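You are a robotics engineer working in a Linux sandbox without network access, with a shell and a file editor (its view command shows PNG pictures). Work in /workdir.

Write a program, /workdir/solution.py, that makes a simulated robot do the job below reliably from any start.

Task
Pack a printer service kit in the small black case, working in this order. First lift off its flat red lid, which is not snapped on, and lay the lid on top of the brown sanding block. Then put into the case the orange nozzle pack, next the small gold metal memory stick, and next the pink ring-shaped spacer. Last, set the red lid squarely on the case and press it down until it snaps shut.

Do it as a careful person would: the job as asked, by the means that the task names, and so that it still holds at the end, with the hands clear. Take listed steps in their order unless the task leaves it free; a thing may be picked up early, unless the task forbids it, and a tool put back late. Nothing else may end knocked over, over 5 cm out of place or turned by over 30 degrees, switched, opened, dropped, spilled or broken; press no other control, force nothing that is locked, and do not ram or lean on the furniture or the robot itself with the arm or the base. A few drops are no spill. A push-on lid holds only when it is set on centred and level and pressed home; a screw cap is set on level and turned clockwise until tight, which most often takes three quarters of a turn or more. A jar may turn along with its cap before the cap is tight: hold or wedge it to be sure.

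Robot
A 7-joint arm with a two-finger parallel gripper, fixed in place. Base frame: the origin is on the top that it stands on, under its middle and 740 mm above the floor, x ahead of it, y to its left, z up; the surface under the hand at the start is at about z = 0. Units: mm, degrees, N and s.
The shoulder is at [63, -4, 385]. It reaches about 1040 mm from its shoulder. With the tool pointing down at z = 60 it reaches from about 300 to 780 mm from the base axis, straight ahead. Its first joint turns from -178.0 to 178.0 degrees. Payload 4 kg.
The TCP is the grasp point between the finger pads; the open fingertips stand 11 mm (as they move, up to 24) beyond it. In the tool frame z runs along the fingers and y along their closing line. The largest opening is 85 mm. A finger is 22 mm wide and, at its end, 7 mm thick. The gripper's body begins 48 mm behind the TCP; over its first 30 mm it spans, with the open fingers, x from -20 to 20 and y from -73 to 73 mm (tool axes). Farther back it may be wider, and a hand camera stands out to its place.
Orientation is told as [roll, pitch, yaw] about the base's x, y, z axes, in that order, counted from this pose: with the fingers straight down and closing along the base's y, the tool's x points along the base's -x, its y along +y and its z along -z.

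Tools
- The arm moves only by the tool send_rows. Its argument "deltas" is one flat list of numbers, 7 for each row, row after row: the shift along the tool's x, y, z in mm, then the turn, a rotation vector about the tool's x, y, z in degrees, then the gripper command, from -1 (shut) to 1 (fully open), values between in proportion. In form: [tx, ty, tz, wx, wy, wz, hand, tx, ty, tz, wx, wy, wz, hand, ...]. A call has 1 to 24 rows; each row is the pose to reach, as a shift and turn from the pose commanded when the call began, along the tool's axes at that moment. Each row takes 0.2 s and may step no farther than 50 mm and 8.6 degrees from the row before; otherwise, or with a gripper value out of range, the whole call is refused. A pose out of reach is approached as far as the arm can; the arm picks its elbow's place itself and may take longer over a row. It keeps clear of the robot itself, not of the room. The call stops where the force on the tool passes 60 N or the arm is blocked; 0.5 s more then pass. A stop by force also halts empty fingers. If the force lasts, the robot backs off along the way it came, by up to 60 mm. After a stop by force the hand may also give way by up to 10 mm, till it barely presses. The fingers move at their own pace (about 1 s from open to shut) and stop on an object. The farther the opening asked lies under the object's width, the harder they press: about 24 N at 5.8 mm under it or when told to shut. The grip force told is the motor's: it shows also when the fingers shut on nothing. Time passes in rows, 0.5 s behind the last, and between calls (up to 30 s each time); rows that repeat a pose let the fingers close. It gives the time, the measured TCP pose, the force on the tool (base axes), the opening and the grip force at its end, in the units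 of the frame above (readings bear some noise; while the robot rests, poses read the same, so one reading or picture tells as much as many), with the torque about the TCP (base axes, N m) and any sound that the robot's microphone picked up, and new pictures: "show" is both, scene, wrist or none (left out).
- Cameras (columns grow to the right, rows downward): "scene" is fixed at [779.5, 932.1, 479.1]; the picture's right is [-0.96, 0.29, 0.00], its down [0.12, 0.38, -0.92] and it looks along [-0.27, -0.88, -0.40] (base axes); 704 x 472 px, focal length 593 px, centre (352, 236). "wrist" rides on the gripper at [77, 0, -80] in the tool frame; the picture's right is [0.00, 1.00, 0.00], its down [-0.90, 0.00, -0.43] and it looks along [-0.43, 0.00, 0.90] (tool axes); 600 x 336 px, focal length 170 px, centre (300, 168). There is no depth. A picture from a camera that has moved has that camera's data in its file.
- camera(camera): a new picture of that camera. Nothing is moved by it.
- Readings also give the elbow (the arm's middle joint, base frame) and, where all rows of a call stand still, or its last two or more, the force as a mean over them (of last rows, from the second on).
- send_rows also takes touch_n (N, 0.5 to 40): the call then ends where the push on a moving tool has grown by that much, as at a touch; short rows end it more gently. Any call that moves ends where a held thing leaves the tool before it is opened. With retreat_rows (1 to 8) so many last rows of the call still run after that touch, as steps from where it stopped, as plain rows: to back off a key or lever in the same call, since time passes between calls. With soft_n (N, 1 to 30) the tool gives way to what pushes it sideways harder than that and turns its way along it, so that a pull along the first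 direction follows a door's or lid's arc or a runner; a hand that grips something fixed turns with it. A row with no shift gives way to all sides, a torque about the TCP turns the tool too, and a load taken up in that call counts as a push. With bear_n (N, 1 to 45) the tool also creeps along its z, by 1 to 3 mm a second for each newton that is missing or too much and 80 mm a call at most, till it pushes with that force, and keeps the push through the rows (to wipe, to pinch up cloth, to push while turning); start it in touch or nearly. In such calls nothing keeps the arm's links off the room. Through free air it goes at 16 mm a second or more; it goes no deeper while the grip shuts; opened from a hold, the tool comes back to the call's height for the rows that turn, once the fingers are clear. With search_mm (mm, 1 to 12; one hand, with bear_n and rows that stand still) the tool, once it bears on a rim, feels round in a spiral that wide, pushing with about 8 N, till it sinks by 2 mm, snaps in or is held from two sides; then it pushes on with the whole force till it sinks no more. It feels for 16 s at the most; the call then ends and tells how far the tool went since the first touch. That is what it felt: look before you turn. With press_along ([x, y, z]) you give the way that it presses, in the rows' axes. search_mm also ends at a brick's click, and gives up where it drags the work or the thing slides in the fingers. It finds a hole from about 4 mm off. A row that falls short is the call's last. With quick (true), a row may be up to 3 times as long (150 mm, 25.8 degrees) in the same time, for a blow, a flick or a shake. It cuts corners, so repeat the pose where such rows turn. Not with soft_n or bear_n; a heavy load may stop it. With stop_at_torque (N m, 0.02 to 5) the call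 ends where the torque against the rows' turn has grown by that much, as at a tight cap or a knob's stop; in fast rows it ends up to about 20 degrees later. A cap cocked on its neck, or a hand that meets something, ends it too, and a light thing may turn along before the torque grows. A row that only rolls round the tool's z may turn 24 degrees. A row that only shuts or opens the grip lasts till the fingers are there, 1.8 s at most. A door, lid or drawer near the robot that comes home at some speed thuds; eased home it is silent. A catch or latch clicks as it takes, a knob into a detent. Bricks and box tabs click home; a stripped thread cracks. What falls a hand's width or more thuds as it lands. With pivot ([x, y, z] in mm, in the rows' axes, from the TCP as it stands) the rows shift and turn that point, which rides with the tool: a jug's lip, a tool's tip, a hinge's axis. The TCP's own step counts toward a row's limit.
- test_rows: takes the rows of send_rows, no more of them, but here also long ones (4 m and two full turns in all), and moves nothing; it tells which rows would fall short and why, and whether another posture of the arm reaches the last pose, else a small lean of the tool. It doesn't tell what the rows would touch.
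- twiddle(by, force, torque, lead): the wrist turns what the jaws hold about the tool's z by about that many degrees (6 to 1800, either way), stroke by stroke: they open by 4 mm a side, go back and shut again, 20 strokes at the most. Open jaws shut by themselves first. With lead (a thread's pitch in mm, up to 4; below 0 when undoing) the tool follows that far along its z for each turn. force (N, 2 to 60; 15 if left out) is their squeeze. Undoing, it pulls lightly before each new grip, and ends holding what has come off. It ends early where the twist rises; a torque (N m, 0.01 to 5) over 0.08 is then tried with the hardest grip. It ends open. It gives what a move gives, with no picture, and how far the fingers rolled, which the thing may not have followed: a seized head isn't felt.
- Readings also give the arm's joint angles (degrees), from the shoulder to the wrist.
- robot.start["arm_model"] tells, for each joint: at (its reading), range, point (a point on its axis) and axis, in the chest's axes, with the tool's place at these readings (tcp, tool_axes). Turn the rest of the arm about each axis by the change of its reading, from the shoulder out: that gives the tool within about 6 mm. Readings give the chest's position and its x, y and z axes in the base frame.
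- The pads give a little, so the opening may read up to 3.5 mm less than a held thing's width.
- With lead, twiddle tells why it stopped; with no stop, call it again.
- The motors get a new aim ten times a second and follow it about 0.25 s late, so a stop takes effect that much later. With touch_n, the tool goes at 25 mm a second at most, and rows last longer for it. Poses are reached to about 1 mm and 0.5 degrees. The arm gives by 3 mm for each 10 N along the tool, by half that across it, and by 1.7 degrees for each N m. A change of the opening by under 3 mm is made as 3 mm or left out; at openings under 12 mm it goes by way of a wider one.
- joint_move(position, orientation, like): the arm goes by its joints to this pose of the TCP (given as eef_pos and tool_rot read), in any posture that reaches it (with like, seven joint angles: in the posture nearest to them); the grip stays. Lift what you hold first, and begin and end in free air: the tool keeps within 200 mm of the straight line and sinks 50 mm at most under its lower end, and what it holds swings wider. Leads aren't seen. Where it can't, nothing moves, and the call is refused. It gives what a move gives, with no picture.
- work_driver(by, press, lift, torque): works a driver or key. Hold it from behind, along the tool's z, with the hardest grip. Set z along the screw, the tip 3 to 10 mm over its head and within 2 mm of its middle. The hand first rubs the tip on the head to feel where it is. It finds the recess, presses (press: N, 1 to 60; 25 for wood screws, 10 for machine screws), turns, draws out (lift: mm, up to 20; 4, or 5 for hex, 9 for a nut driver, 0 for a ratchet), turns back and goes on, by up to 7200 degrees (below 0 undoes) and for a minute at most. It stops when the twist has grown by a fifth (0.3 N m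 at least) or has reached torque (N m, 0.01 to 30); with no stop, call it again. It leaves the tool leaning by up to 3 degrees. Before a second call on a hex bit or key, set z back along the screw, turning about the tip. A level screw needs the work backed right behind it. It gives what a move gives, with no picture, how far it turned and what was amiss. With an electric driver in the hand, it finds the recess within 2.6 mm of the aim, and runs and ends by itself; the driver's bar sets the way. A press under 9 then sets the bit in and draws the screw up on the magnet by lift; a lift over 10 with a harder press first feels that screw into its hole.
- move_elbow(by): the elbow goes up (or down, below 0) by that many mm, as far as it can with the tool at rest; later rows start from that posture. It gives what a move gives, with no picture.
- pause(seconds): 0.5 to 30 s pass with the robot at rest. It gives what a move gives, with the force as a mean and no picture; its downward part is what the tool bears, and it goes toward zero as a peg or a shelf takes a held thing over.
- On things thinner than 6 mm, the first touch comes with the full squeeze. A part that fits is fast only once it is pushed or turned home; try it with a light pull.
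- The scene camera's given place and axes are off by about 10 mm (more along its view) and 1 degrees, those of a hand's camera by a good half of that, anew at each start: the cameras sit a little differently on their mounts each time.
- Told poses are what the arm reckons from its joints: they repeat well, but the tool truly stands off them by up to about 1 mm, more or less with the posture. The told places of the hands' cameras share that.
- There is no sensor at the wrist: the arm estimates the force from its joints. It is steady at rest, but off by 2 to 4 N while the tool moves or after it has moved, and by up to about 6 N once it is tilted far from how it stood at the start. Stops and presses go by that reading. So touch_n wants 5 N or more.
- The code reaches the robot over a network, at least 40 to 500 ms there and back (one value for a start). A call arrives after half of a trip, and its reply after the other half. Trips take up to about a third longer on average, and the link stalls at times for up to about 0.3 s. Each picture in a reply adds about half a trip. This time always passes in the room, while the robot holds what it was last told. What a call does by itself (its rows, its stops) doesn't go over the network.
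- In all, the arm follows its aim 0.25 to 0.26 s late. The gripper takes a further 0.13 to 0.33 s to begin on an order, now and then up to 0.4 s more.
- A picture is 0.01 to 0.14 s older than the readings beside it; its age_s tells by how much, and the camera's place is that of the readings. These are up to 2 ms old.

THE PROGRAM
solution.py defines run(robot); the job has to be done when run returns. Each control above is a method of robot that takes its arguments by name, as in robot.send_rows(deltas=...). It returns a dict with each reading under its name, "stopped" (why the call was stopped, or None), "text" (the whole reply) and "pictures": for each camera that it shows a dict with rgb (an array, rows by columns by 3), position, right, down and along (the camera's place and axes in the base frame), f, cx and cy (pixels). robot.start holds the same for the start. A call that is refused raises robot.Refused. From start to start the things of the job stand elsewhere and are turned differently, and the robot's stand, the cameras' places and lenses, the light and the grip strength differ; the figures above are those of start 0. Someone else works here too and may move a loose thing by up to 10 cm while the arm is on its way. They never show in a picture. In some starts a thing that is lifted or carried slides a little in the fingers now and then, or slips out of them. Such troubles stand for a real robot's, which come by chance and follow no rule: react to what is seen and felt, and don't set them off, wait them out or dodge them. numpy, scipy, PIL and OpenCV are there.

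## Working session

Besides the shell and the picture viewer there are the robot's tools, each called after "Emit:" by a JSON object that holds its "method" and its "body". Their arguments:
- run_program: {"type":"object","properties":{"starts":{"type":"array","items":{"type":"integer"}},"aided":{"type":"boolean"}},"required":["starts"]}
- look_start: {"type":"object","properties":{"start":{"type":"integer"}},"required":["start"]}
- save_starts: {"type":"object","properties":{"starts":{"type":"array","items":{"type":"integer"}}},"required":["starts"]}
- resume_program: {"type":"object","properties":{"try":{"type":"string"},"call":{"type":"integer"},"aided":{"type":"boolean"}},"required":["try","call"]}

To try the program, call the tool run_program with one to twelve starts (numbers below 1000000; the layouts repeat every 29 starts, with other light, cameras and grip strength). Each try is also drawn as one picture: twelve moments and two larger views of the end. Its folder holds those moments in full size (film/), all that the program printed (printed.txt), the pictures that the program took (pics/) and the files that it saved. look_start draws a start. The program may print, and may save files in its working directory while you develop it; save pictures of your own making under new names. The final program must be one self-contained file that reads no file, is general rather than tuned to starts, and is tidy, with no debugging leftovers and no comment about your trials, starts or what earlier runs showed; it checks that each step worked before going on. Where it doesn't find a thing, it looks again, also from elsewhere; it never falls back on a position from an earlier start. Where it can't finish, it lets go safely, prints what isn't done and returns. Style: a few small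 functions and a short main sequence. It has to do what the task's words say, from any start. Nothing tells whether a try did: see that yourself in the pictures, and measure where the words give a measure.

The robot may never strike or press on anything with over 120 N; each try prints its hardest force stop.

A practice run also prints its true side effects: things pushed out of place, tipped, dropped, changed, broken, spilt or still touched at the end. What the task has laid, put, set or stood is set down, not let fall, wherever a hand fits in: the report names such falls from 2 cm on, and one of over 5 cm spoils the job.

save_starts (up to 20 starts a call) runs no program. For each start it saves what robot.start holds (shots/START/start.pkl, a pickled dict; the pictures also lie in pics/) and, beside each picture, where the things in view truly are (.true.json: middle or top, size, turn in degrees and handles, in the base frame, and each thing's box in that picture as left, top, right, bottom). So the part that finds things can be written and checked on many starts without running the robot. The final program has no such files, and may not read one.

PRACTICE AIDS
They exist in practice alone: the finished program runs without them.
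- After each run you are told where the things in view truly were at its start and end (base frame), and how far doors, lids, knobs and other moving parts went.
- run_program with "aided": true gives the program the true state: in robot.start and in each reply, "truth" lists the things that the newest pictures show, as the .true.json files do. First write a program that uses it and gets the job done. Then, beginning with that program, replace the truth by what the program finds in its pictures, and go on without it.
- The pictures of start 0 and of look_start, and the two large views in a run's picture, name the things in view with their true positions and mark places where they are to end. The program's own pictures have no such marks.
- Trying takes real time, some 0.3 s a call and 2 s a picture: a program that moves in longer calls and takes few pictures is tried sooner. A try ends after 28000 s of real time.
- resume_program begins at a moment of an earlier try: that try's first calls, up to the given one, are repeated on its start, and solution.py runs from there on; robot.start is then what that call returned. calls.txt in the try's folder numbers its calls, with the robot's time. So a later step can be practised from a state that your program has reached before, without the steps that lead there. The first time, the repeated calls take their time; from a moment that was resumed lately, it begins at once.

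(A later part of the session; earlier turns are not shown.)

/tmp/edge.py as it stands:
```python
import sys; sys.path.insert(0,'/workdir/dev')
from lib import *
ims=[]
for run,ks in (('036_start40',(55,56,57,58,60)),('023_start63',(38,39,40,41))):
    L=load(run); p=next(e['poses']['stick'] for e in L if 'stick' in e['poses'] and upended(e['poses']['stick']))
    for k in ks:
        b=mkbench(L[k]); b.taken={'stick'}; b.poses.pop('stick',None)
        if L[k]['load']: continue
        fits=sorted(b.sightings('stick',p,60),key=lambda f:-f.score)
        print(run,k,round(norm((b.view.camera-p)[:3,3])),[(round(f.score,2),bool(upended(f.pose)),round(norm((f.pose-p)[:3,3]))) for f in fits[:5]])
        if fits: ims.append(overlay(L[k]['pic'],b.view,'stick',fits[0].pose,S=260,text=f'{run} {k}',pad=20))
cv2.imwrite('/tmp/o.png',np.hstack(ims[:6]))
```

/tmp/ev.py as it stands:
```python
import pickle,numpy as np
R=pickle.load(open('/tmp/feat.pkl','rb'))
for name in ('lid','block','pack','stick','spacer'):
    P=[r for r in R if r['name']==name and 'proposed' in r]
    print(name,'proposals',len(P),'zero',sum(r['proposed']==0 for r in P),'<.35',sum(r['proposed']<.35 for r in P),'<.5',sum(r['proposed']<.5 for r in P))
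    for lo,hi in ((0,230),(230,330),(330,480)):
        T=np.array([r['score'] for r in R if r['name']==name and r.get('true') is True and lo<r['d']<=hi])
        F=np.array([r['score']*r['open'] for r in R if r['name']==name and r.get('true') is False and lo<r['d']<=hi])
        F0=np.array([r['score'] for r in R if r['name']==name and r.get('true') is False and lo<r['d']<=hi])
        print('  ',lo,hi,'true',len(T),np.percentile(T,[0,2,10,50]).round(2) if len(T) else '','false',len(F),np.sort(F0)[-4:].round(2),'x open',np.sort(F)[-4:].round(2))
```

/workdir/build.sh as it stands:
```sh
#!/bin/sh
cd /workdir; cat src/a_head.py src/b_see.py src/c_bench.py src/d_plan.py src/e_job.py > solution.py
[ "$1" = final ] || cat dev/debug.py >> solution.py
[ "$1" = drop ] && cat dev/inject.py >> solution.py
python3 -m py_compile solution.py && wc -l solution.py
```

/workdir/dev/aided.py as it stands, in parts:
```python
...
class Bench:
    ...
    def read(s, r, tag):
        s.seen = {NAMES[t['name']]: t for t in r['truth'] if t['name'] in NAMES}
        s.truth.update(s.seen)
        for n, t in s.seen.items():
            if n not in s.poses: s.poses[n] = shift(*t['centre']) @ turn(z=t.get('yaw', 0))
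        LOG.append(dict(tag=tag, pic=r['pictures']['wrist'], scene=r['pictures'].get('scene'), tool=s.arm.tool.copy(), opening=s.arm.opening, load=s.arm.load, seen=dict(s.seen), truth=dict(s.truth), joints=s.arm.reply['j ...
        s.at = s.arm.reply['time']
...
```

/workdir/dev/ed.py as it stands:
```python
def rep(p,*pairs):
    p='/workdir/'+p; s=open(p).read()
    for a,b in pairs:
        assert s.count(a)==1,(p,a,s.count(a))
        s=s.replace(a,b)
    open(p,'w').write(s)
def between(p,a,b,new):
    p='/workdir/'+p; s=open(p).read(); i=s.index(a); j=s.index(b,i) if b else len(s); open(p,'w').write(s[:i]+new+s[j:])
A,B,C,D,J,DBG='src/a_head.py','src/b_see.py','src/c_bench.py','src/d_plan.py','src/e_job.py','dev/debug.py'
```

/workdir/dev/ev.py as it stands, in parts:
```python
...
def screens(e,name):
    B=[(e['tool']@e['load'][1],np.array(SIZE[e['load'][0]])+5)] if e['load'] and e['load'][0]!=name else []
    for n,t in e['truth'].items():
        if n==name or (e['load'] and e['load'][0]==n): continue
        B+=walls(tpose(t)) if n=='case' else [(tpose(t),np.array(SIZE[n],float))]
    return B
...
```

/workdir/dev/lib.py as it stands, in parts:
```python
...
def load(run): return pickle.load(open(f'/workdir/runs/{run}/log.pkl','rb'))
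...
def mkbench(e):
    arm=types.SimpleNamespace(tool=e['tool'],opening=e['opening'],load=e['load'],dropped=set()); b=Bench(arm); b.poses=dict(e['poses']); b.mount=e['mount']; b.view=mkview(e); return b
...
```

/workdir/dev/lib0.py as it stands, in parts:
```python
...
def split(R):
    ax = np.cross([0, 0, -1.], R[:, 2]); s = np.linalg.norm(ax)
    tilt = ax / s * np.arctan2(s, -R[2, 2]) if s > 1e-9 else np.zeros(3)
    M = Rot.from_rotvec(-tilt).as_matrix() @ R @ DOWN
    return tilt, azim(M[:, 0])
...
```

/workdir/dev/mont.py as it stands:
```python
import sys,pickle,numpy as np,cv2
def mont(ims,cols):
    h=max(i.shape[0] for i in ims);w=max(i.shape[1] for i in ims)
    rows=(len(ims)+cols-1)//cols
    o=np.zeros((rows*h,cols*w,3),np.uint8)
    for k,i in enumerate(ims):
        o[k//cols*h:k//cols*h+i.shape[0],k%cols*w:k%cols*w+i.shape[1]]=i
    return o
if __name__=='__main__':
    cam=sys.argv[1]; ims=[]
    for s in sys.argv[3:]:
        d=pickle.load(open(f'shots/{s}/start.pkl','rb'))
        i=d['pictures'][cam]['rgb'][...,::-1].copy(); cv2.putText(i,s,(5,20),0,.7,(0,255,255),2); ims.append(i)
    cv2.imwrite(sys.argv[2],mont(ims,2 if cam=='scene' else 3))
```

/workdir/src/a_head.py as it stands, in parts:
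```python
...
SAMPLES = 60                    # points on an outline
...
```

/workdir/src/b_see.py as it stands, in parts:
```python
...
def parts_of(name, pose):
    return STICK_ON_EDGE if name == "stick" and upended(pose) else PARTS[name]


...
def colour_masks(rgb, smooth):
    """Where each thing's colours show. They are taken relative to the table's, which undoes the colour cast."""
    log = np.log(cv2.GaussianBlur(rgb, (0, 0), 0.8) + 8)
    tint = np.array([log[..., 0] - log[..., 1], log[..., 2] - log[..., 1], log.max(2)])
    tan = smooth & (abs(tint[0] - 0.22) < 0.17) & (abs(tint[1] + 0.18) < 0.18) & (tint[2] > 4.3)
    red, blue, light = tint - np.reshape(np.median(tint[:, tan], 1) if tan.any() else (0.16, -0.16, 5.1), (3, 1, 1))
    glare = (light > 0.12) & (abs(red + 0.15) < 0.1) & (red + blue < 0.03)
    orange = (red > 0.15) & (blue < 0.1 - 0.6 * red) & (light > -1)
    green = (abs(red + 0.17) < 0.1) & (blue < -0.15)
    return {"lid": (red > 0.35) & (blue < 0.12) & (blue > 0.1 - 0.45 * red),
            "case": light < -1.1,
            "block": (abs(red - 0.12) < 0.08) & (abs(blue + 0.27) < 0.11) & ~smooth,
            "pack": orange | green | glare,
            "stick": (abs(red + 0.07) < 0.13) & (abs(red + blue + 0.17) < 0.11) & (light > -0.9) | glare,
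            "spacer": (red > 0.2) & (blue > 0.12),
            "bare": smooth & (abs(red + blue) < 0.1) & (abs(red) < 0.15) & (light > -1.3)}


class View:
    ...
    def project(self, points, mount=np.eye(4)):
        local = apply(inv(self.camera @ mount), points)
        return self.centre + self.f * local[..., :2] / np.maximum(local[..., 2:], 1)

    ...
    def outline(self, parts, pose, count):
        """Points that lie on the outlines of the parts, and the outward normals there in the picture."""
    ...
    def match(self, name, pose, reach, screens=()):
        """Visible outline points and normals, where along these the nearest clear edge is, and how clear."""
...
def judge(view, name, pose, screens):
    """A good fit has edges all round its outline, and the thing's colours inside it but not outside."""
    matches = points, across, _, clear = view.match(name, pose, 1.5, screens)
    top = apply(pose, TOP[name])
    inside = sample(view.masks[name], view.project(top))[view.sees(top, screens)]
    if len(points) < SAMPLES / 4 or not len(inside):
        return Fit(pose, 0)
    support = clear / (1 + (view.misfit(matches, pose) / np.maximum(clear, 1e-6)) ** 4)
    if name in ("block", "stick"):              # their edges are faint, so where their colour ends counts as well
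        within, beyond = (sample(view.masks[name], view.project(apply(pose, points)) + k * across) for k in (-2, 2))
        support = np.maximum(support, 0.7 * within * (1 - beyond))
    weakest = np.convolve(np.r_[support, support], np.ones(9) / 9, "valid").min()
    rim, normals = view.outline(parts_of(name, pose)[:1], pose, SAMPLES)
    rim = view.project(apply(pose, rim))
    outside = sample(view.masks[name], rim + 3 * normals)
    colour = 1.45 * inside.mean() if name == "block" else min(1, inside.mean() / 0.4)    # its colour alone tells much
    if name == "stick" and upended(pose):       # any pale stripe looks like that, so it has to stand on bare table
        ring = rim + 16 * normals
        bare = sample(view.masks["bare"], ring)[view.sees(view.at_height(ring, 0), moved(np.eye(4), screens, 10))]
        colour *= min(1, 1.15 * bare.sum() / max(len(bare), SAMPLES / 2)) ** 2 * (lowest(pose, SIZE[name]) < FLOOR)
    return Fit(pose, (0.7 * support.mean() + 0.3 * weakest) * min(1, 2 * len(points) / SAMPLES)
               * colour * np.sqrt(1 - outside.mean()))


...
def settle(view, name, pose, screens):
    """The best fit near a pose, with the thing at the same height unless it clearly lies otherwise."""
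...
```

View /tmp/o.png

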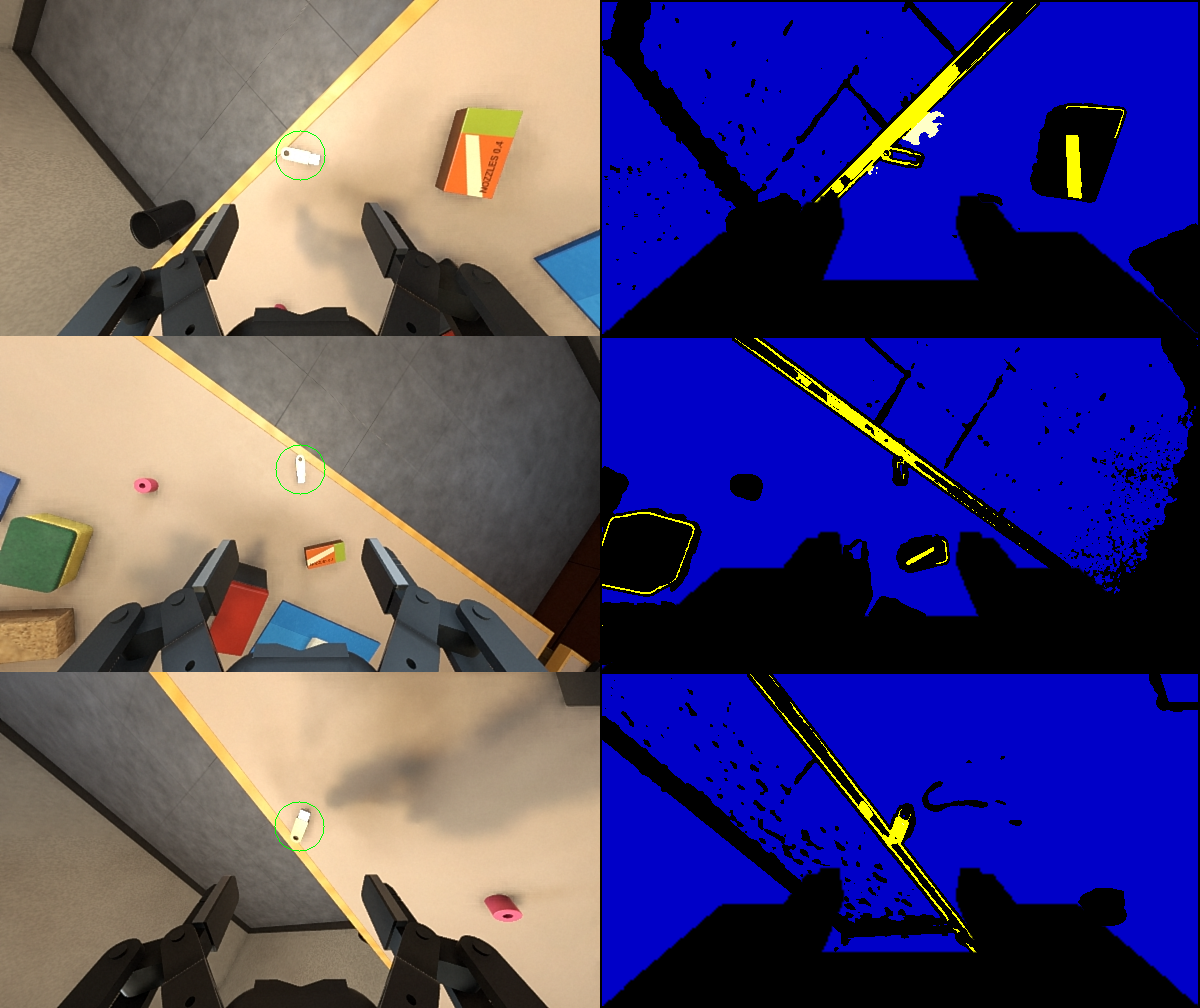

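```bash
cd /workdir; python3 - <<'EOF'
import sys; sys.path.insert(0,'dev')
from ed import *
rep(B,('''    glare = (light > 0.12) & (abs(red + 0.15) < 0.1) & (red + blue < 0.03)
''','''    glare = (light > 0.12) & ((abs(red + 0.15) < 0.1) & (red + blue < 0.03) | (rgb.min(2) > 235))
'''))
EOF
python3 - <<'EOF'
import sys; sys.path.insert(0,'/workdir/dev')
from lib import *
L=load('039_start211'); p=next(e['poses']['stick'] for e in L if 'stick' in e['poses'])
for k in range(17,31):
    b=mkbench(L[k]); v=b.view; px=v.project(p[None,:3,3])[0]
    if not(0<px[0]<600 and 0<px[1]<336): continue
    f=settle(v,'stick',p,b.screens('stick')); print(k,round(norm((v.camera-p)[:3,3])),px.round(),round(f.score,2),L[k]['pic']['rgb'][int(px[1]),int(px[0])])
EOF
cp /tmp/feat.pkl /tmp/feat0.pkl; time OMP_NUM_THREADS=1 python3 dev/feat.py; python3 /tmp/ev.py | tail -16
python3 - <<'EOF'
import pickle,numpy as np
A=pickle.load(open('/tmp/feat0.pkl','rb'));B=pickle.load(open('/tmp/feat.pkl','rb'))
for a,b in zip(A,B):
    if a.get('true') and b['score']<a['score']-0.03: print(a['name'],a['run'],a['k'],round(a['d']),round(a['score'],2),round(b['score'],2),round(a['outside'],2),round(b['outside'],2))
EOF
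```

```text
17 293 [183. 191.] 0.74 [255 254 185]
18 320 [300. 132.] 0.54 [252 252 254]
19 215 [300. 156.] 0.58 [254 255 254]
20 321 [300. 133.] 0.6 [254 255 255]
21 449 [185.  94.] 0.41 [255 255 199]
23 418 [406. 161.] 0.77 [254 225 158]
24 429 [186. 200.] 0.66 [254 254 222]
26 321 [298. 133.] 0.54 [255 255 235]
27 215 [300. 154.] 0.68 [254 254 206]
28 215 [300. 154.] 0.66 [255 255 211]
6809
block proposals 101 zero 0 <.35 0 <.5 0
   0 230 true 234 [0.54 0.61 0.83 1.09] false 1 [0.13] x open [0.13]
   230 330 true 404 [0.49 0.75 1.   1.15] false 18 [0.2  0.21 0.22 0.34] x open [0.17 0.18 0.19 0.19]
   330 480 true 43 [0.7  0.87 0.94 1.15] false 65 [0.36 0.39 0.4  0.45] x open [0.32 0.33 0.33 0.34]
pack proposals 132 zero 0 <.35 0 <.5 0
   0 230 true 293 [0.43 0.57 0.73 0.89] false 30 [0.43 0.45 0.46 0.47] x open [0.43 0.45 0.46 0.47]
   230 330 true 284 [0.4  0.51 0.68 0.89] false 54 [0.58 0.63 0.65 0.8 ] x open [0.53 0.55 0.57 0.58]
   330 480 true 35 [0.68 0.7  0.77 0.87] false 287 [0.81 0.86 0.87 0.9 ] x open [0.67 0.68 0.73 0.73]
stick proposals 155 zero 3 <.35 3 <.5 11
   0 230 true 263 [0.56 0.61 0.72 0.8 ] false 144 [0.37 0.38 0.4  0.4 ] x open [0.37 0.38 0.4  0.4 ]
   230 330 true 434 [0.34 0.59 0.71 0.79] false 228 [0.48 0.48 0.53 0.53] x open [0.42 0.43 0.47 0.48]
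   330 480 true 64 [0.32 0.56 0.63 0.75] false 653 [0.64 0.64 0.64 0.65] x open [0.57 0.59 0.6  0.61]
spacer proposals 121 zero 0 <.35 0 <.5 1
   0 230 true 231 [0.22 0.6  0.73 0.92] false 0 [] x open []
   230 330 true 418 [0.54 0.63 0.79 0.96] false 25 [0.28 0.28 0.36 0.37] x open [0.27 0.28 0.28 0.36]
   330 480 true 62 [0.42 0.59 0.79 0.97] false 99 [0.35 0.49 0.51 0.83] x open [0.32 0.33 0.33 0.53]
real	2m35.780s
user	4m55.453s
sys	0m9.348s
```

```bash
cd /workdir; python3 - <<'EOF'
import sys; sys.path.insert(0,'dev')
from ed import *
rep(B,('''view.outline(parts_of(name, pose)[:1], pose, SAMPLES)''','''view.outline([np.vstack(parts_of(name, pose))], pose, SAMPLES)'''))
EOF
python3 - <<'EOF'
import sys; sys.path.insert(0,'/workdir/dev')
from lib import *
L=load('039_start211'); p=next(e['poses']['stick'] for e in L if 'stick' in e['poses'])
for k in range(17,31):
    b=mkbench(L[k]); v=b.view; px=v.project(p[None,:3,3])[0]
    if not(0<px[0]<600 and 0<px[1]<336): continue
    f=settle(v,'stick',p,b.screens('stick')); print(k,round(norm((v.camera-p)[:3,3])),px.round(),round(f.score,2),L[k]['pic']['rgb'][int(px[1]),int(px[0])])
EOF
time OMP_NUM_THREADS=1 python3 dev/feat.py; python3 /tmp/ev.py | tail -8; python3 /tmp/edge.py
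```

```text
17 293 [183. 191.] 0.8 [255 254 185]
18 320 [300. 132.] 0.62 [252 252 254]
19 215 [300. 156.] 0.65 [254 255 254]
20 321 [300. 133.] 0.65 [254 255 255]
21 449 [185.  94.] 0.48 [255 255 199]
23 418 [406. 161.] 0.77 [254 225 158]
24 429 [186. 200.] 0.73 [254 254 222]
26 321 [298. 133.] 0.63 [255 255 235]
27 215 [300. 154.] 0.77 [254 254 206]
28 215 [300. 154.] 0.75 [255 255 211]
6809
stick proposals 155 zero 3 <.35 3 <.5 11
   0 230 true 263 [0.59 0.63 0.73 0.81] false 144 [0.38 0.38 0.4  0.41] x open [0.38 0.38 0.4  0.41]
   230 330 true 434 [0.34 0.65 0.73 0.81] false 228 [0.48 0.48 0.53 0.55] x open [0.42 0.43 0.46 0.47]
   330 480 true 64 [0.38 0.59 0.66 0.78] false 653 [0.64 0.64 0.65 0.66] x open [0.58 0.59 0.6  0.61]
spacer proposals 121 zero 0 <.35 0 <.5 1
   0 230 true 231 [0.22 0.6  0.73 0.92] false 0 [] x open []
   230 330 true 418 [0.54 0.63 0.79 0.96] false 25 [0.28 0.28 0.36 0.37] x open [0.27 0.28 0.28 0.36]
   330 480 true 62 [0.42 0.59 0.79 0.97] false 99 [0.35 0.49 0.51 0.83] x open [0.32 0.33 0.33 0.53]
036_start40 55 318 [(np.float64(0.85), True, 2), (np.float64(0.34), False, 8)]
036_start40 56 212 [(np.float64(0.76), True, 0), (np.float64(0.38), False, 12)]
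036_start40 57 346 [(np.float64(0.68), True, 4), (np.float64(0.39), False, 7)]
036_start40 58 202 [(np.float64(0.83), True, 2), (np.float64(0.45), False, 6)]
036_start40 60 179 [(np.float64(0.6), False, 5), (np.float64(0.44), True, 10)]
023_start63 38 319 [(np.float64(0.32), False, 13), (0, False, 10), (np.float64(0.0), True, 6), (np.float64(0.0), True, 20)]
023_start63 39 212 [(np.float64(0.3), False, 13), (0, False, 11), (np.float64(0.0), True, 18), (np.float64(0.0), True, 21)]
023_start63 40 410 []
real	2m47.507s
user	5m16.408s
sys	0m11.837s
```

```bash
cd /workdir; ./build.sh; awk 'length>120{print FILENAME": "FNR}' src/*.py
```

```text
1202 solution.py
```

Emit:
{"method": "run_program", "body": {"starts": [220,221,222,223,224,225,226,227,228,229,230,231]}}

```text
start 220: the program ran to its end; ended at 305 s after 163 calls; force stops 0; side effects: none; picture: runs/040_start220/film.png
truly, at the start (base frame, mm): fuse case lid middle [378.0, 236.0, 67.0], turned 43.0 degrees; sanding block middle [415.0, 87.0, 15.0], turned 95.0 degrees; nozzle pack middle [517.0, 104.0, 9.0], turned -169.0 degrees; fuse case middle [377.0, 235.0, 30.0], turned 43.0 degrees; metal memory stick middle [140.0, 326.0, 3.0], turned -94.0 degrees; pink printed spacer middle [152.0, 425.0, 10.0], turned 106.0 degrees; sponge middle [250.0, 150.0, 16.0]
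truly, at the end (base frame, mm): fuse case lid middle [377.0, 235.0, 67.0], turned 43.0 degrees; sanding block middle [416.0, 87.0, 15.0], turned 95.0 degrees; fuse case middle [377.0, 235.0, 30.0], turned 43.0 degrees; sponge middle [250.0, 150.0, 16.0]; tweezer leaf middle [437.0, -36.0, 4.0], turned to -0.0 degrees (shut 0.0, open 4.0); steel tweezers middle [434.0, -30.0, 4.0], turned 166.0 degrees; pink printed cube middle [588.0, -38.0, 13.0], turned 116.0 degrees; grey printed bracket middle [490.0, -102.0, 18.0], turned -32.0 degrees; wire brush middle [300.0, -118.0, 20.0], turned -179.0 degrees; stuck first layer middle [750.0, 140.0, 9.0], turned 180.0 degrees; spare build plate middle [750.0, 140.0, 3.0], turned 180.0 degrees; blue printed gear middle [585.0, -100.0, 10.0], turned 79.0 degrees; microfibre cloth middle [23.0, 55.0, 3.0], its own corners [[173.0, 222.0, 3.0], [-142.0, 205.0, 4.0], [-128.0, -111.0, 3.0], [190.0, -96.0, 5.0]], 100% lying open
truly, parts that move: tweezer leaf turns from 0 (shut) to 4 (open) degrees: -0 at the start, -0 to -0 on the way, -0 at the end
205 RETRY the fingers missed the spacer
Trying again: the fingers missed the spacer.
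221 RETRY the spacer has moved
Trying again: the spacer has moved.
end 305 snapped True cpu 29

start 221: the program ran to its end; ended at 271 s after 153 calls; force stops 0; side effects: none; picture: runs/040_start221/film.png
truly, at the start (base frame, mm): fuse case lid middle [500.0, 236.0, 67.0], turned 65.0 degrees; sanding block middle [381.0, 142.0, 15.0], turned 100.0 degrees; nozzle pack middle [645.0, 449.0, 9.0], turned -170.0 degrees; fuse case middle [500.0, 235.0, 30.0], turned 65.0 degrees; metal memory stick middle [482.0, 363.0, 3.0], turned 58.0 degrees; pink printed spacer middle [236.0, 243.0, 10.0], turned 23.0 degrees; pink printed cube middle [588.0, -38.0, 13.0], turned 116.0 degrees; blue printed gear middle [585.0, -100.0, 10.0], turned 79.0 degrees; grey printed bracket middle [490.0, -102.0, 18.0], turned -32.0 degrees; steel tweezers middle [434.0, -30.0, 4.0], turned 166.0 degrees; tweezer leaf middle [437.0, -36.0, 4.0], turned to -0.0 degrees (shut 0.0, open 4.0); blue printed hook middle [651.0, -73.0, 8.0], turned -106.0 degrees; cross screwdriver middle [480.0, -170.0, 15.0], turned -178.0 degrees; green printed cube middle [710.0, -15.0, 13.0], turned -143.0 degrees; white printed spacer middle [698.0, -116.0, 10.0], turned 42.0 degrees; hex key middle [670.0, -165.0, 3.0], turned -175.0 degrees
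truly, at the end (base frame, mm): fuse case lid middle [502.0, 236.0, 67.0], turned 66.0 degrees; sanding block middle [381.0, 142.0, 15.0], turned 100.0 degrees; fuse case middle [501.0, 236.0, 30.0], turned 65.0 degrees; sponge middle [250.0, 150.0, 16.0]; stuck first layer middle [750.0, 140.0, 9.0], turned 180.0 degrees; spare build plate middle [750.0, 140.0, 3.0], turned 180.0 degrees; steel tweezers middle [434.0, -30.0, 4.0], turned 166.0 degrees; tweezer leaf middle [437.0, -36.0, 4.0], turned to -0.0 degrees (shut 0.0, open 4.0); pink printed cube middle [588.0, -38.0, 13.0], turned 116.0 degrees; ruler middle [750.0, 35.0, 2.0], turned 180.0 degrees; green printed cube middle [710.0, -15.0, 13.0], turned -143.0 degrees; grey printed bracket middle [490.0, -102.0, 18.0], turned -32.0 degrees; blue printed hook middle [651.0, -73.0, 8.0], turned -106.0 degrees; blue printed gear middle [585.0, -100.0, 10.0], turned 79.0 degrees; orange printed gear middle [765.0, -50.0, 10.0], turned 180.0 degrees; white printed spacer middle [698.0, -116.0, 10.0], turned 42.0 degrees
truly, parts that move: tweezer leaf turns from 0 (shut) to 4 (open) degrees: -0 at the start, -0 to -0 on the way, -0 at the end
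end 271 snapped True cpu 25

start 222: the program ran to its end; ended at 335 s after 149 calls; force stops 0; side effects: none; picture: runs/040_start222/film.png
truly, at the start (base frame, mm): fuse case lid middle [376.0, 202.0, 67.0], turned 90.0 degrees; sanding block middle [516.0, 289.0, 15.0], turned -50.0 degrees; nozzle pack middle [875.0, 335.0, 9.0], turned -173.0 degrees; fuse case middle [376.0, 201.0, 30.0], turned 90.0 degrees; metal memory stick middle [378.0, 453.0, 3.0], turned 28.0 degrees; pink printed spacer middle [437.0, 389.0, 10.0], turned -158.0 degrees; sponge middle [250.0, 200.0, 16.0]
truly, at the end (base frame, mm): fuse case lid middle [376.0, 203.0, 67.0], turned 91.0 degrees; sanding block middle [517.0, 289.0, 15.0], turned -50.0 degrees; fuse case middle [376.0, 203.0, 30.0], turned 90.0 degrees; sponge middle [250.0, 200.0, 16.0]; tweezer leaf middle [437.0, 14.0, 4.0], turned to -0.0 degrees (shut 0.0, open 4.0); steel tweezers middle [434.0, 20.0, 4.0], turned 166.0 degrees; grey printed bracket middle [490.0, -52.0, 18.0], turned -32.0 degrees; pink printed cube middle [588.0, 12.0, 13.0], turned 116.0 degrees; wire brush middle [300.0, -68.0, 20.0], turned -179.0 degrees; blue printed gear middle [585.0, -50.0, 10.0], turned 79.0 degrees; cross screwdriver middle [480.0, -120.0, 15.0], turned -178.0 degrees; blue printed hook middle [651.0, -23.0, 8.0], turned -106.0 degrees; microfibre cloth middle [23.0, 105.0, 3.0], its own corners [[174.0, 272.0, 3.0], [-142.0, 255.0, 4.0], [-128.0, -61.0, 3.0], [190.0, -46.0, 5.0]], 100% lying open; green printed cube middle [710.0, 35.0, 13.0], turned -143.0 degrees; pliers middle [259.0, -162.0, 8.0], turned 180.0 degrees; stuck first layer middle [750.0, 190.0, 9.0], turned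 180.0 degrees
truly, parts that move: tweezer leaf turns from 0 (shut) to 4 (open) degrees: -0 at the start, -0 to -0 on the way, -0 at the end
end 334 snapped True cpu 27

start 223: the program ran to its end; ended at 259 s after 145 calls; force stops 0; side effects: none; picture: runs/040_start223/film.png
truly, at the start (base frame, mm): fuse case lid middle [465.0, 214.0, 67.0], turned 9.0 degrees; sanding block middle [472.0, 125.0, 15.0], turned 0.0 degrees; nozzle pack middle [443.0, 355.0, 9.0], turned -144.0 degrees; fuse case middle [465.0, 214.0, 30.0], turned 9.0 degrees; metal memory stick middle [253.0, 450.0, 3.0], turned 138.0 degrees; pink printed spacer middle [332.0, 305.0, 10.0], turned -180.0 degrees; pink printed cube middle [538.0, -38.0, 13.0], turned 116.0 degrees; steel tweezers middle [384.0, -30.0, 4.0], turned 166.0 degrees; tweezer leaf middle [387.0, -36.0, 4.0], turned to -0.0 degrees (shut 0.0, open 4.0); green printed cube middle [660.0, -15.0, 13.0], turned -143.0 degrees; blue printed hook middle [601.0, -73.0, 8.0], turned -106.0 degrees; blue printed gear middle [535.0, -100.0, 10.0], turned 79.0 degrees; grey printed bracket middle [440.0, -102.0, 18.0], turned -32.0 degrees; stuck first layer middle [700.0, 140.0, 9.0], turned 180.0 degrees; spare build plate middle [700.0, 140.0, 3.0], turned 180.0 degrees; ruler middle [700.0, 35.0, 2.0], turned 180.0 degrees
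truly, at the end (base frame, mm): fuse case lid middle [464.0, 213.0, 67.0], turned 9.0 degrees; sanding block middle [472.0, 125.0, 15.0], turned 0.0 degrees; fuse case middle [464.0, 214.0, 30.0], turned 8.0 degrees; spare build plate middle [700.0, 140.0, 3.0], turned 180.0 degrees; steel tweezers middle [384.0, -30.0, 4.0], turned 166.0 degrees; pink printed cube middle [538.0, -38.0, 13.0], turned 116.0 degrees; tweezer leaf middle [387.0, -36.0, 4.0], turned to -0.0 degrees (shut 0.0, open 4.0); sponge middle [200.0, 150.0, 16.0]; green printed cube middle [660.0, -15.0, 13.0], turned -143.0 degrees; ruler middle [700.0, 35.0, 2.0], turned 180.0 degrees; grey printed bracket middle [440.0, -102.0, 18.0], turned -32.0 degrees; blue printed hook middle [601.0, -73.0, 8.0], turned -106.0 degrees; blue printed gear middle [535.0, -100.0, 10.0], turned 79.0 degrees; white printed spacer middle [648.0, -116.0, 10.0], turned 42.0 degrees; cross screwdriver middle [430.0, -170.0, 15.0], turned -178.0 degrees; hex key middle [620.0, -165.0, 3.0], turned -175.0 degrees
truly, parts that move: tweezer leaf turns from 0 (shut) to 4 (open) degrees: -0 at the start, -0 to -0 on the way, -0 at the end
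end 258 snapped True cpu 18

start 224: the program ran to its end; ended at 326 s after 154 calls; force stops 0; side effects: none; picture: runs/040_start224/film.png
truly, at the start (base frame, mm): fuse case lid middle [449.0, 361.0, 67.0], turned 180.0 degrees; sanding block middle [466.0, 179.0, 15.0], turned 112.0 degrees; nozzle pack middle [746.0, 490.0, 9.0], turned -111.0 degrees; fuse case middle [450.0, 361.0, 30.0], turned 180.0 degrees; metal memory stick middle [333.0, 313.0, 3.0], turned -159.0 degrees; pink printed spacer middle [310.0, 382.0, 10.0], turned 93.0 degrees
truly, at the end (base frame, mm): fuse case lid middle [450.0, 364.0, 67.0], turned -180.0 degrees; sanding block middle [466.0, 179.0, 15.0], turned 112.0 degrees; fuse case middle [450.0, 363.0, 30.0], turned -180.0 degrees; sponge middle [250.0, 200.0, 16.0]; stuck first layer middle [750.0, 190.0, 9.0], turned 180.0 degrees; steel tweezers middle [434.0, 20.0, 4.0], turned 166.0 degrees; spare build plate middle [750.0, 190.0, 3.0], turned 180.0 degrees; tweezer leaf middle [437.0, 14.0, 4.0], turned to -0.0 degrees (shut 0.0, open 4.0); pink printed cube middle [588.0, 12.0, 13.0], turned 116.0 degrees; grey printed bracket middle [490.0, -52.0, 18.0], turned -32.0 degrees; ruler middle [750.0, 85.0, 2.0], turned 180.0 degrees
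truly, parts that move: tweezer leaf turns from 0 (shut) to 4 (open) degrees: -0 at the start, -0 to -0 on the way, -0 at the end
end 325 snapped True cpu 25

start 225: the program ran to its end; ended at 339 s after 168 calls; force stops 0; side effects: none; picture: runs/040_start225/film.png
truly, at the start (base frame, mm): fuse case lid middle [430.0, -313.0, 67.0], turned 155.0 degrees; sanding block middle [166.0, -221.0, 15.0], turned 116.0 degrees; nozzle pack middle [654.0, -118.0, 9.0], turned 50.0 degrees; fuse case middle [430.0, -313.0, 30.0], turned 155.0 degrees; metal memory stick middle [226.0, 208.0, 3.0], turned -7.0 degrees; pink printed spacer middle [514.0, -265.0, 10.0], turned -5.0 degrees
truly, at the end (base frame, mm): fuse case lid middle [432.0, -314.0, 67.0], turned 156.0 degrees; sanding block middle [166.0, -221.0, 15.0], turned 116.0 degrees; fuse case middle [432.0, -313.0, 30.0], turned 155.0 degrees; pink printed cube middle [354.0, -478.0, 13.0], turned 71.0 degrees; steel tweezers middle [250.0, -363.0, 4.0], turned 121.0 degrees; tweezer leaf middle [249.0, -370.0, 4.0], turned to -0.0 degrees (shut 0.0, open 4.0); stuck first layer middle [594.0, -467.0, 9.0], turned 135.0 degrees; spare build plate middle [594.0, -467.0, 3.0], turned 135.0 degrees; green printed cube middle [456.0, -548.0, 13.0], turned 172.0 degrees; grey printed bracket middle [239.0, -454.0, 18.0], turned -77.0 degrees; blue printed gear middle [308.0, -520.0, 10.0], turned 34.0 degrees; blue printed hook middle [373.0, -547.0, 8.0], turned -151.0 degrees; ruler middle [520.0, -541.0, 2.0], turned 135.0 degrees; sponge middle [247.0, -106.0, 16.0]; orange printed gear middle [470.0, -612.0, 10.0], turned 135.0 degrees; white printed spacer middle [376.0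, -611.0, 10.0], turned -3.0 degrees
truly, parts that move: tweezer leaf turns from 0 (shut) to 4 (open) degrees: -0 at the start, -0 to -0 on the way, -0 at the end; sliding caliper jaw slides from 0 (shut) to 150 (open) mm: 21 at the start, 21 to 21 on the way, 21 at the end
158 RETRY the pack slipped out
Trying again: the pack slipped out.
end 338 snapped True cpu 30

start 226: the program ran to its end; ended at 328 s after 173 calls; force stops 0; side effects: none; picture: runs/040_start226/film.png
truly, at the start (base frame, mm): fuse case lid middle [449.0, 294.0, 67.0], turned 180.0 degrees; sanding block middle [382.0, 120.0, 15.0], turned 90.0 degrees; nozzle pack middle [823.0, 342.0, 9.0], turned -135.0 degrees; fuse case middle [449.0, 294.0, 30.0], turned -180.0 degrees; metal memory stick middle [405.0, 369.0, 3.0], turned -23.0 degrees; pink printed spacer middle [240.0, 365.0, 10.0], turned 43.0 degrees; grey printed bracket middle [490.0, -102.0, 18.0], turned -32.0 degrees; steel tweezers middle [434.0, -30.0, 4.0], turned 166.0 degrees; tweezer leaf middle [437.0, -36.0, 4.0], turned to -0.0 degrees (shut 0.0, open 4.0); pink printed cube middle [588.0, -38.0, 13.0], turned 116.0 degrees; insulating tape middle [280.0, -320.0, 430.0], turned 180.0 degrees; blue printed gear middle [585.0, -100.0, 10.0], turned 79.0 degrees; cross screwdriver middle [480.0, -170.0, 15.0], turned -178.0 degrees; masking tape middle [390.0, -380.0, 433.0], turned 180.0 degrees; orange filament spool middle [610.0, -380.0, 453.0], turned -140.0 degrees; blue printed hook middle [651.0, -73.0, 8.0], turned -106.0 degrees
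truly, at the end (base frame, mm): fuse case lid middle [449.0, 296.0, 67.0], turned -180.0 degrees; sanding block middle [382.0, 120.0, 15.0], turned 90.0 degrees; fuse case middle [449.0, 296.0, 30.0], turned -180.0 degrees; sponge middle [250.0, 150.0, 16.0]; steel tweezers middle [434.0, -30.0, 4.0], turned 166.0 degrees; tweezer leaf middle [437.0, -36.0, 4.0], turned to -0.0 degrees (shut 0.0, open 4.0); stuck first layer middle [750.0, 140.0, 9.0], turned 180.0 degrees; spare build plate middle [750.0, 140.0, 3.0], turned 180.0 degrees; pink printed cube middle [588.0, -38.0, 13.0], turned 116.0 degrees; grey printed bracket middle [490.0, -102.0, 18.0], turned -32.0 degrees; ruler middle [750.0, 35.0, 2.0], turned 180.0 degrees; green printed cube middle [710.0, -15.0, 13.0], turned -143.0 degrees
truly, parts that move: tweezer leaf turns from 0 (shut) to 4 (open) degrees: -0 at the start, -0 to -0 on the way, -0 at the end
200 RETRY the fingers missed the stick
Trying again: the fingers missed the stick.
214 RETRY the stick has moved
Trying again: the stick has moved.
end 328 snapped True cpu 24

start 227: the program ran to its end; ended at 238 s after 141 calls; force stops 0; side effects: none; picture: runs/040_start227/film.png
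truly, at the start (base frame, mm): fuse case lid middle [399.0, 344.0, 67.0], turned 180.0 degrees; sanding block middle [385.0, 268.0, 15.0], turned -2.0 degrees; nozzle pack middle [562.0, 307.0, 9.0], turned 155.0 degrees; fuse case middle [399.0, 344.0, 30.0], turned -180.0 degrees; metal memory stick middle [148.0, 347.0, 3.0], turned -62.0 degrees; pink printed spacer middle [598.0, 466.0, 10.0], turned -146.0 degrees; sponge middle [200.0, 200.0, 16.0]
truly, at the end (base frame, mm): fuse case lid middle [400.0, 344.0, 67.0], turned -180.0 degrees; sanding block middle [385.0, 268.0, 15.0], turned -2.0 degrees; fuse case middle [400.0, 344.0, 30.0], turned 180.0 degrees; sponge middle [200.0, 200.0, 16.0]; steel tweezers middle [384.0, 20.0, 4.0], turned 166.0 degrees; tweezer leaf middle [387.0, 14.0, 4.0], turned to -0.0 degrees (shut 0.0, open 4.0); spare build plate middle [700.0, 190.0, 3.0], turned 180.0 degrees; pink printed cube middle [538.0, 12.0, 13.0], turned 116.0 degrees; grey printed bracket middle [440.0, -52.0, 18.0], turned -32.0 degrees; ruler middle [700.0, 85.0, 2.0], turned 180.0 degrees; blue printed gear middle [535.0, -50.0, 10.0], turned 79.0 degrees
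truly, parts that move: tweezer leaf turns from 0 (shut) to 4 (open) degrees: -0 at the start, -0 to -0 on the way, -0 at the end
end 238 snapped True cpu 18

start 228: the program ran to its end; ended at 321 s after 182 calls; force stops 0; side effects: none; picture: runs/040_start228/film.png
truly, at the start (base frame, mm): fuse case lid middle [125.0, -451.0, 67.0], turned 66.0 degrees; sanding block middle [4.0, -253.0, 15.0], turned -158.0 degrees; nozzle pack middle [271.0, -537.0, 9.0], turned 40.0 degrees; fuse case middle [124.0, -451.0, 30.0], turned 66.0 degrees; metal memory stick middle [307.0, -342.0, 3.0], turned -41.0 degrees; pink printed spacer middle [455.0, -542.0, 10.0], turned -103.0 degrees
truly, at the end (base frame, mm): fuse case lid middle [125.0, -452.0, 66.0], turned 66.0 degrees; sanding block middle [4.0, -253.0, 15.0], turned -158.0 degrees; fuse case middle [125.0, -452.0, 30.0], turned 66.0 degrees; steel tweezers middle [-30.0, -384.0, 4.0], turned 76.0 degrees; tweezer leaf middle [-36.0, -387.0, 4.0], turned to -0.0 degrees (shut 0.0, open 4.0); pink printed cube middle [-38.0, -538.0, 13.0], turned 26.0 degrees; grey printed bracket middle [-102.0, -440.0, 18.0], turned -122.0 degrees; blue printed gear middle [-100.0, -535.0, 10.0], turned -11.0 degrees; sponge middle [150.0, -200.0, 16.0]; spare build plate middle [140.0, -700.0, 3.0], turned 90.0 degrees; ruler middle [35.0, -700.0, 2.0], turned 90.0 degrees; cross screwdriver middle [-170.0, -430.0, 15.0], turned 92.0 degrees; wire brush middle [-118.0, -250.0, 20.0], turned 91.0 degrees; pliers middle [-212.0, -209.0, 8.0], turned 90.0 degrees
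truly, parts that move: tweezer leaf turns from 0 (shut) to 4 (open) degrees: -0 at the start, -0 to -0 on the way, -0 at the end; sliding caliper jaw slides from 0 (shut) to 150 (open) mm: 21 at the start, 21 to 21 on the way, 21 at the end
133 RETRY the fingers missed the pack
Trying again: the fingers missed the pack.
155 RETRY the pack has moved
Trying again: the pack has moved.
end 321 snapped True cpu 34

start 229: the program ran to its end; ended at 276 s after 154 calls; force stops 0; side effects: none; picture: runs/040_start229/film.png
truly, at the start (base frame, mm): fuse case lid middle [552.0, 217.0, 67.0], turned -88.0 degrees; sanding block middle [437.0, 77.0, 15.0], turned -127.0 degrees; nozzle pack middle [722.0, 429.0, 9.0], turned 46.0 degrees; fuse case middle [552.0, 217.0, 30.0], turned -88.0 degrees; metal memory stick middle [194.0, 469.0, 3.0], turned 119.0 degrees; pink printed spacer middle [364.0, 220.0, 10.0], turned -166.0 degrees; blue printed gear middle [585.0, -100.0, 10.0], turned 79.0 degrees; pink printed cube middle [588.0, -38.0, 13.0], turned 116.0 degrees; cross screwdriver middle [480.0, -170.0, 15.0], turned -178.0 degrees; grey printed bracket middle [490.0, -102.0, 18.0], turned -32.0 degrees; blue printed hook middle [651.0, -73.0, 8.0], turned -106.0 degrees; hex key middle [670.0, -165.0, 3.0], turned -175.0 degrees; white printed spacer middle [698.0, -116.0, 10.0], turned 42.0 degrees; steel tweezers middle [434.0, -30.0, 4.0], turned 166.0 degrees; orange filament spool middle [610.0, -380.0, 453.0], turned -140.0 degrees; tweezer leaf middle [437.0, -36.0, 4.0], turned to -0.0 degrees (shut 0.0, open 4.0)
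truly, at the end (base frame, mm): fuse case lid middle [552.0, 217.0, 67.0], turned -89.0 degrees; sanding block middle [437.0, 77.0, 15.0], turned -127.0 degrees; fuse case middle [552.0, 217.0, 30.0], turned -88.0 degrees; stuck first layer middle [750.0, 140.0, 9.0], turned 180.0 degrees; spare build plate middle [750.0, 140.0, 3.0], turned 180.0 degrees; pink printed cube middle [588.0, -38.0, 13.0], turned 116.0 degrees; ruler middle [750.0, 35.0, 2.0], turned 180.0 degrees; steel tweezers middle [434.0, -30.0, 4.0], turned 166.0 degrees; green printed cube middle [710.0, -15.0, 13.0], turned -143.0 degrees; tweezer leaf middle [437.0, -36.0, 4.0], turned to -0.0 degrees (shut 0.0, open 4.0); sponge middle [250.0, 150.0, 16.0]; blue printed hook middle [651.0, -73.0, 8.0], turned -106.0 degrees; blue printed gear middle [585.0, -100.0, 10.0], turned 79.0 degrees; grey printed bracket middle [490.0, -102.0, 18.0], turned -32.0 degrees; orange printed gear middle [765.0, -50.0, 10.0], turned 180.0 degrees; orange printed star middle [818.0, -19.0, 6.0], turned 153.0 degrees
truly, parts that move: tweezer leaf turns from 0 (shut) to 4 (open) degrees: -0 at the start, -0 to -0 on the way, -0 at the end
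136 REFUSED joint_move it found no way there; nothing moved [ 24.  57.  -6.  84.  86.  -9. -67.] [ 40.  43.   0. 104.  66.  18. -37.]
139 REFUSED joint_move it found no way there; nothing moved [  67.   50.   42.  105.  121.  -15. -104.] [ 41.  43.   0. 112. 100.  17. -71.]
end 276 snapped True cpu 24

start 230: the program ran to its end; ended at 274 s after 138 calls; force stops 0; side effects: none; picture: runs/040_start230/film.png
truly, at the start (base frame, mm): fuse case lid middle [489.0, 208.0, 67.0], turned 163.0 degrees; sanding block middle [346.0, 141.0, 15.0], turned 84.0 degrees; nozzle pack middle [543.0, 384.0, 9.0], turned 101.0 degrees; fuse case middle [490.0, 208.0, 30.0], turned 163.0 degrees; metal memory stick middle [430.0, 473.0, 3.0], turned -37.0 degrees; pink printed spacer middle [301.0, 453.0, 10.0], turned 1.0 degrees; sponge middle [250.0, 200.0, 16.0]; microfibre cloth middle [23.0, 105.0, 3.0], its own corners [[174.0, 272.0, 3.0], [-142.0, 255.0, 4.0], [-128.0, -61.0, 3.0], [190.0, -46.0, 5.0]], 100% lying open
truly, at the end (base frame, mm): fuse case lid middle [491.0, 208.0, 67.0], turned 164.0 degrees; sanding block middle [346.0, 141.0, 15.0], turned 84.0 degrees; fuse case middle [491.0, 209.0, 30.0], turned 163.0 degrees; steel tweezers middle [434.0, 20.0, 4.0], turned 166.0 degrees; tweezer leaf middle [437.0, 14.0, 4.0], turned to -0.0 degrees (shut 0.0, open 4.0); pink printed cube middle [588.0, 12.0, 13.0], turned 116.0 degrees; sponge middle [250.0, 200.0, 16.0]; grey printed bracket middle [490.0, -52.0, 18.0], turned -32.0 degrees; stuck first layer middle [750.0, 190.0, 9.0], turned 180.0 degrees; spare build plate middle [750.0, 190.0, 3.0], turned 180.0 degrees; blue printed gear middle [585.0, -50.0,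 10.0], turned 79.0 degrees; green printed cube middle [710.0, 35.0, 13.0], turned -143.0 degrees; blue printed hook middle [651.0, -23.0, 8.0], turned -106.0 degrees; ruler middle [750.0, 85.0, 2.0], turned 180.0 degrees; cross screwdriver middle [480.0, -120.0, 15.0], turned -178.0 degrees; white printed spacer middle [698.0, -66.0, 10.0], turned 42.0 degrees
truly, parts that move: tweezer leaf turns from 0 (shut) to 4 (open) degrees: -0 at the start, -0 to -0 on the way, -0 at the end
56 confirm pack [ 523. -127.    8.] False pic 13
end 274 snapped True cpu 20

start 231: the program ran to its end; ended at 303 s after 144 calls; force stops 0; side effects: none; picture: runs/040_start231/film.png
truly, at the start (base frame, mm): fuse case lid middle [405.0, 219.0, 67.0], turned 138.0 degrees; sanding block middle [526.0, 69.0, 15.0], turned 24.0 degrees; nozzle pack middle [772.0, 401.0, 9.0], turned -8.0 degrees; fuse case middle [406.0, 219.0, 30.0], turned 138.0 degrees; metal memory stick middle [210.0, 430.0, 3.0], turned 26.0 degrees; pink printed spacer middle [276.0, 380.0, 10.0], turned -160.0 degrees; sponge middle [250.0, 150.0, 16.0]; steel tweezers middle [434.0, -30.0, 4.0], turned 166.0 degrees; tweezer leaf middle [437.0, -36.0, 4.0], turned to -0.0 degrees (shut 0.0, open 4.0); pink printed cube middle [588.0, -38.0, 13.0], turned 116.0 degrees; grey printed bracket middle [490.0, -102.0, 18.0], turned -32.0 degrees
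truly, at the end (base frame, mm): fuse case lid middle [404.0, 219.0, 67.0], turned 140.0 degrees; sanding block middle [526.0, 69.0, 15.0], turned 24.0 degrees; fuse case middle [404.0, 219.0, 30.0], turned 139.0 degrees; sponge middle [250.0, 150.0, 16.0]; tweezer leaf middle [437.0, -36.0, 4.0], turned to -0.0 degrees (shut 0.0, open 4.0); steel tweezers middle [434.0, -30.0, 4.0], turned 166.0 degrees; pink printed cube middle [588.0, -38.0, 13.0], turned 116.0 degrees; grey printed bracket middle [490.0, -102.0, 18.0], turned -32.0 degrees; stuck first layer middle [750.0, 140.0, 9.0], turned 180.0 degrees; spare build plate middle [750.0, 140.0, 3.0], turned 180.0 degrees; wire brush middle [300.0, -118.0, 20.0], turned -179.0 degrees; blue printed gear middle [585.0, -100.0, 10.0], turned 79.0 degrees; green printed cube middle [710.0, -15.0, 13.0], turned -143.0 degrees; blue printed hook middle [651.0, -73.0, 8.0], turned -106.0 degrees; ruler middle [750.0, 35.0, 2.0], turned 180.0 degrees; cross screwdriver middle [480.0, -170.0, 15.0], turned -178.0 degrees
truly, parts that move: tweezer leaf turns from 0 (shut) to 4 (open) degrees: -0 at the start, -0 to -0 on the way, -0 at the end
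end 302 snapped True cpu 21
```

```bash
cd /workdir; cat dev/contents.py; python3 dev/contents.py 040; cat > dev/margins.py <<'EOF'
import sys,glob,re
for f in sorted(glob.glob(f'/workdir/runs/{sys.argv[1]}*/events.txt')):
    ev=open(f).read().split('\n'); low=[]; pic=0
    for l in ev:
        if l.startswith('pic'): pic=l.split()[1]
        m=re.match(r'\d+ fit (\w+) ([\d.]+)',l)
        if m and float(m[2])<0.62: low.append(f'{m[1]}@{pic}:{m[2]}')
    print(f.split('/')[-2],' '.join(low))
EOF
python3 dev/margins.py 040; grep -n -B3 -A6 REFUSED runs/040_start229/events.txt | cut -c1-170
```

```text
"""montage of the last wrist picture of the open case (contents) and of the lid on the block, per run"""
import sys; sys.path.insert(0,'/workdir/dev')
from lib import *
ims=[]
for d in sorted(glob.glob(f'/workdir/runs/{sys.argv[1]}_*')):
    run=os.path.basename(d); L=load(run)
    ks=[k for k,e in enumerate(L) if all(n in e['poses'] for n in SIZE) and e['poses']['spacer'][2,3]>13 and not e['load'] and norm((e['poses']['lid']-e['poses']['case'])[:2,3])>30]
    if not ks: print(run,'none'); continue
    e=L[ks[0]]; ims.append(overlay(e['pic'],mkview(e),'case',e['poses']['case'],S=300,text=run,marks=False))
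cv2.imwrite('/tmp/o.png',mont(ims,5))
040_start220 case@49:0
040_start221 lid@5:0.42 block@29:0.36 case@44:0.6 case@45:0.58 case@48:0
040_start222 lid@7:0.46 block@27:0.54 case@47:0
040_start223 pack@13:0.49 block@24:0 case@28:0.61 case@41:0
040_start224 block@28:0 spacer@45:0.56 case@47:0.55 case@48:0
040_start225 case@48:0
040_start226 case@34:0.55 case@52:0
040_start227 block@27:0.57 case@43:0.21
040_start228 lid@8:0.35 lid@10:0.42 block@31:0.34 case@46:0.53 case@55:0
040_start229 lid@8:0.37 block@11:0.56 block@27:0 case@46:0
040_start230 pack@13:0.18 block@26:0.59 case@42:0
040_start231 block@26:0 case@30:0.52 case@38:0.55 case@45:0
104-132 #71 send_rows [693.0, 398.8, 27.2] [32, 70, 8, 81, 55, -22, -46] w60.1/0.0 F[0.7, -0.2, 3.8] None None
105-134 #72 send_rows [692.7, 398.3, 27.5] [32, 70, 8, 81, 55, -22, -45] w39.6/23.0 F[0.5, 0.4, 1.7] None None
106-136 #73 send_rows [693.3, 398.4, 142.4] [24, 57, -6, 84, 86, -9, -67] w39.6/23.0 F[-0.3, 0.1, 0.5] None None
107:136 REFUSED joint_move it found no way there; nothing moved [ 24.  57.  -6.  84.  86.  -9. -67.] [ 40.  43.   0. 104.  66.  18. -37.]
108-139 #75 send_rows [558.9, 310.0, 154.6] [67, 50, 42, 105, 121, -15, -104] w39.6/23.0 F[-0.1, 0.9, 1.7] None None
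109:139 REFUSED joint_move it found no way there; nothing moved [  67.   50.   42.  105.  121.  -15. -104.] [ 41.  43.   0. 112. 100.  17. -71.]
110-140 #77 send_rows [541.9, 296.8, 149.9] [55, 44, 21, 113, 117, 4, -94] w39.6/23.5 F[0.1, 1.0, 0.8] None None
111-142 #78 joint_move [522.7, 283.7, 171.6] [45, 39, 2, 119, 112, 22, -83] w39.6/23.6 F[1.4, 1.8, 1.8] None None
112-144 #79 joint_move [486.7, 265.5, 199.8] [52, 36, -1, 120, 88, 35, -59] w39.6/23.1 F[1.1, 0.6, 0.5] None None
113-147 #80 joint_move [464.3, 250.8, 182.1] [50, 40, 0, 104, 44, 46, -5] w39.6/23.1 F[1.4, 1.0, 2.6] None None
114-151 #81 joint_move [452.3, 217.7, 166.3] [34, 40, -2, 99, 13, 47, 48] w39.6/23.7 F[0.3, 0.3, 1.8] None None
115-pic 30 wrist
```

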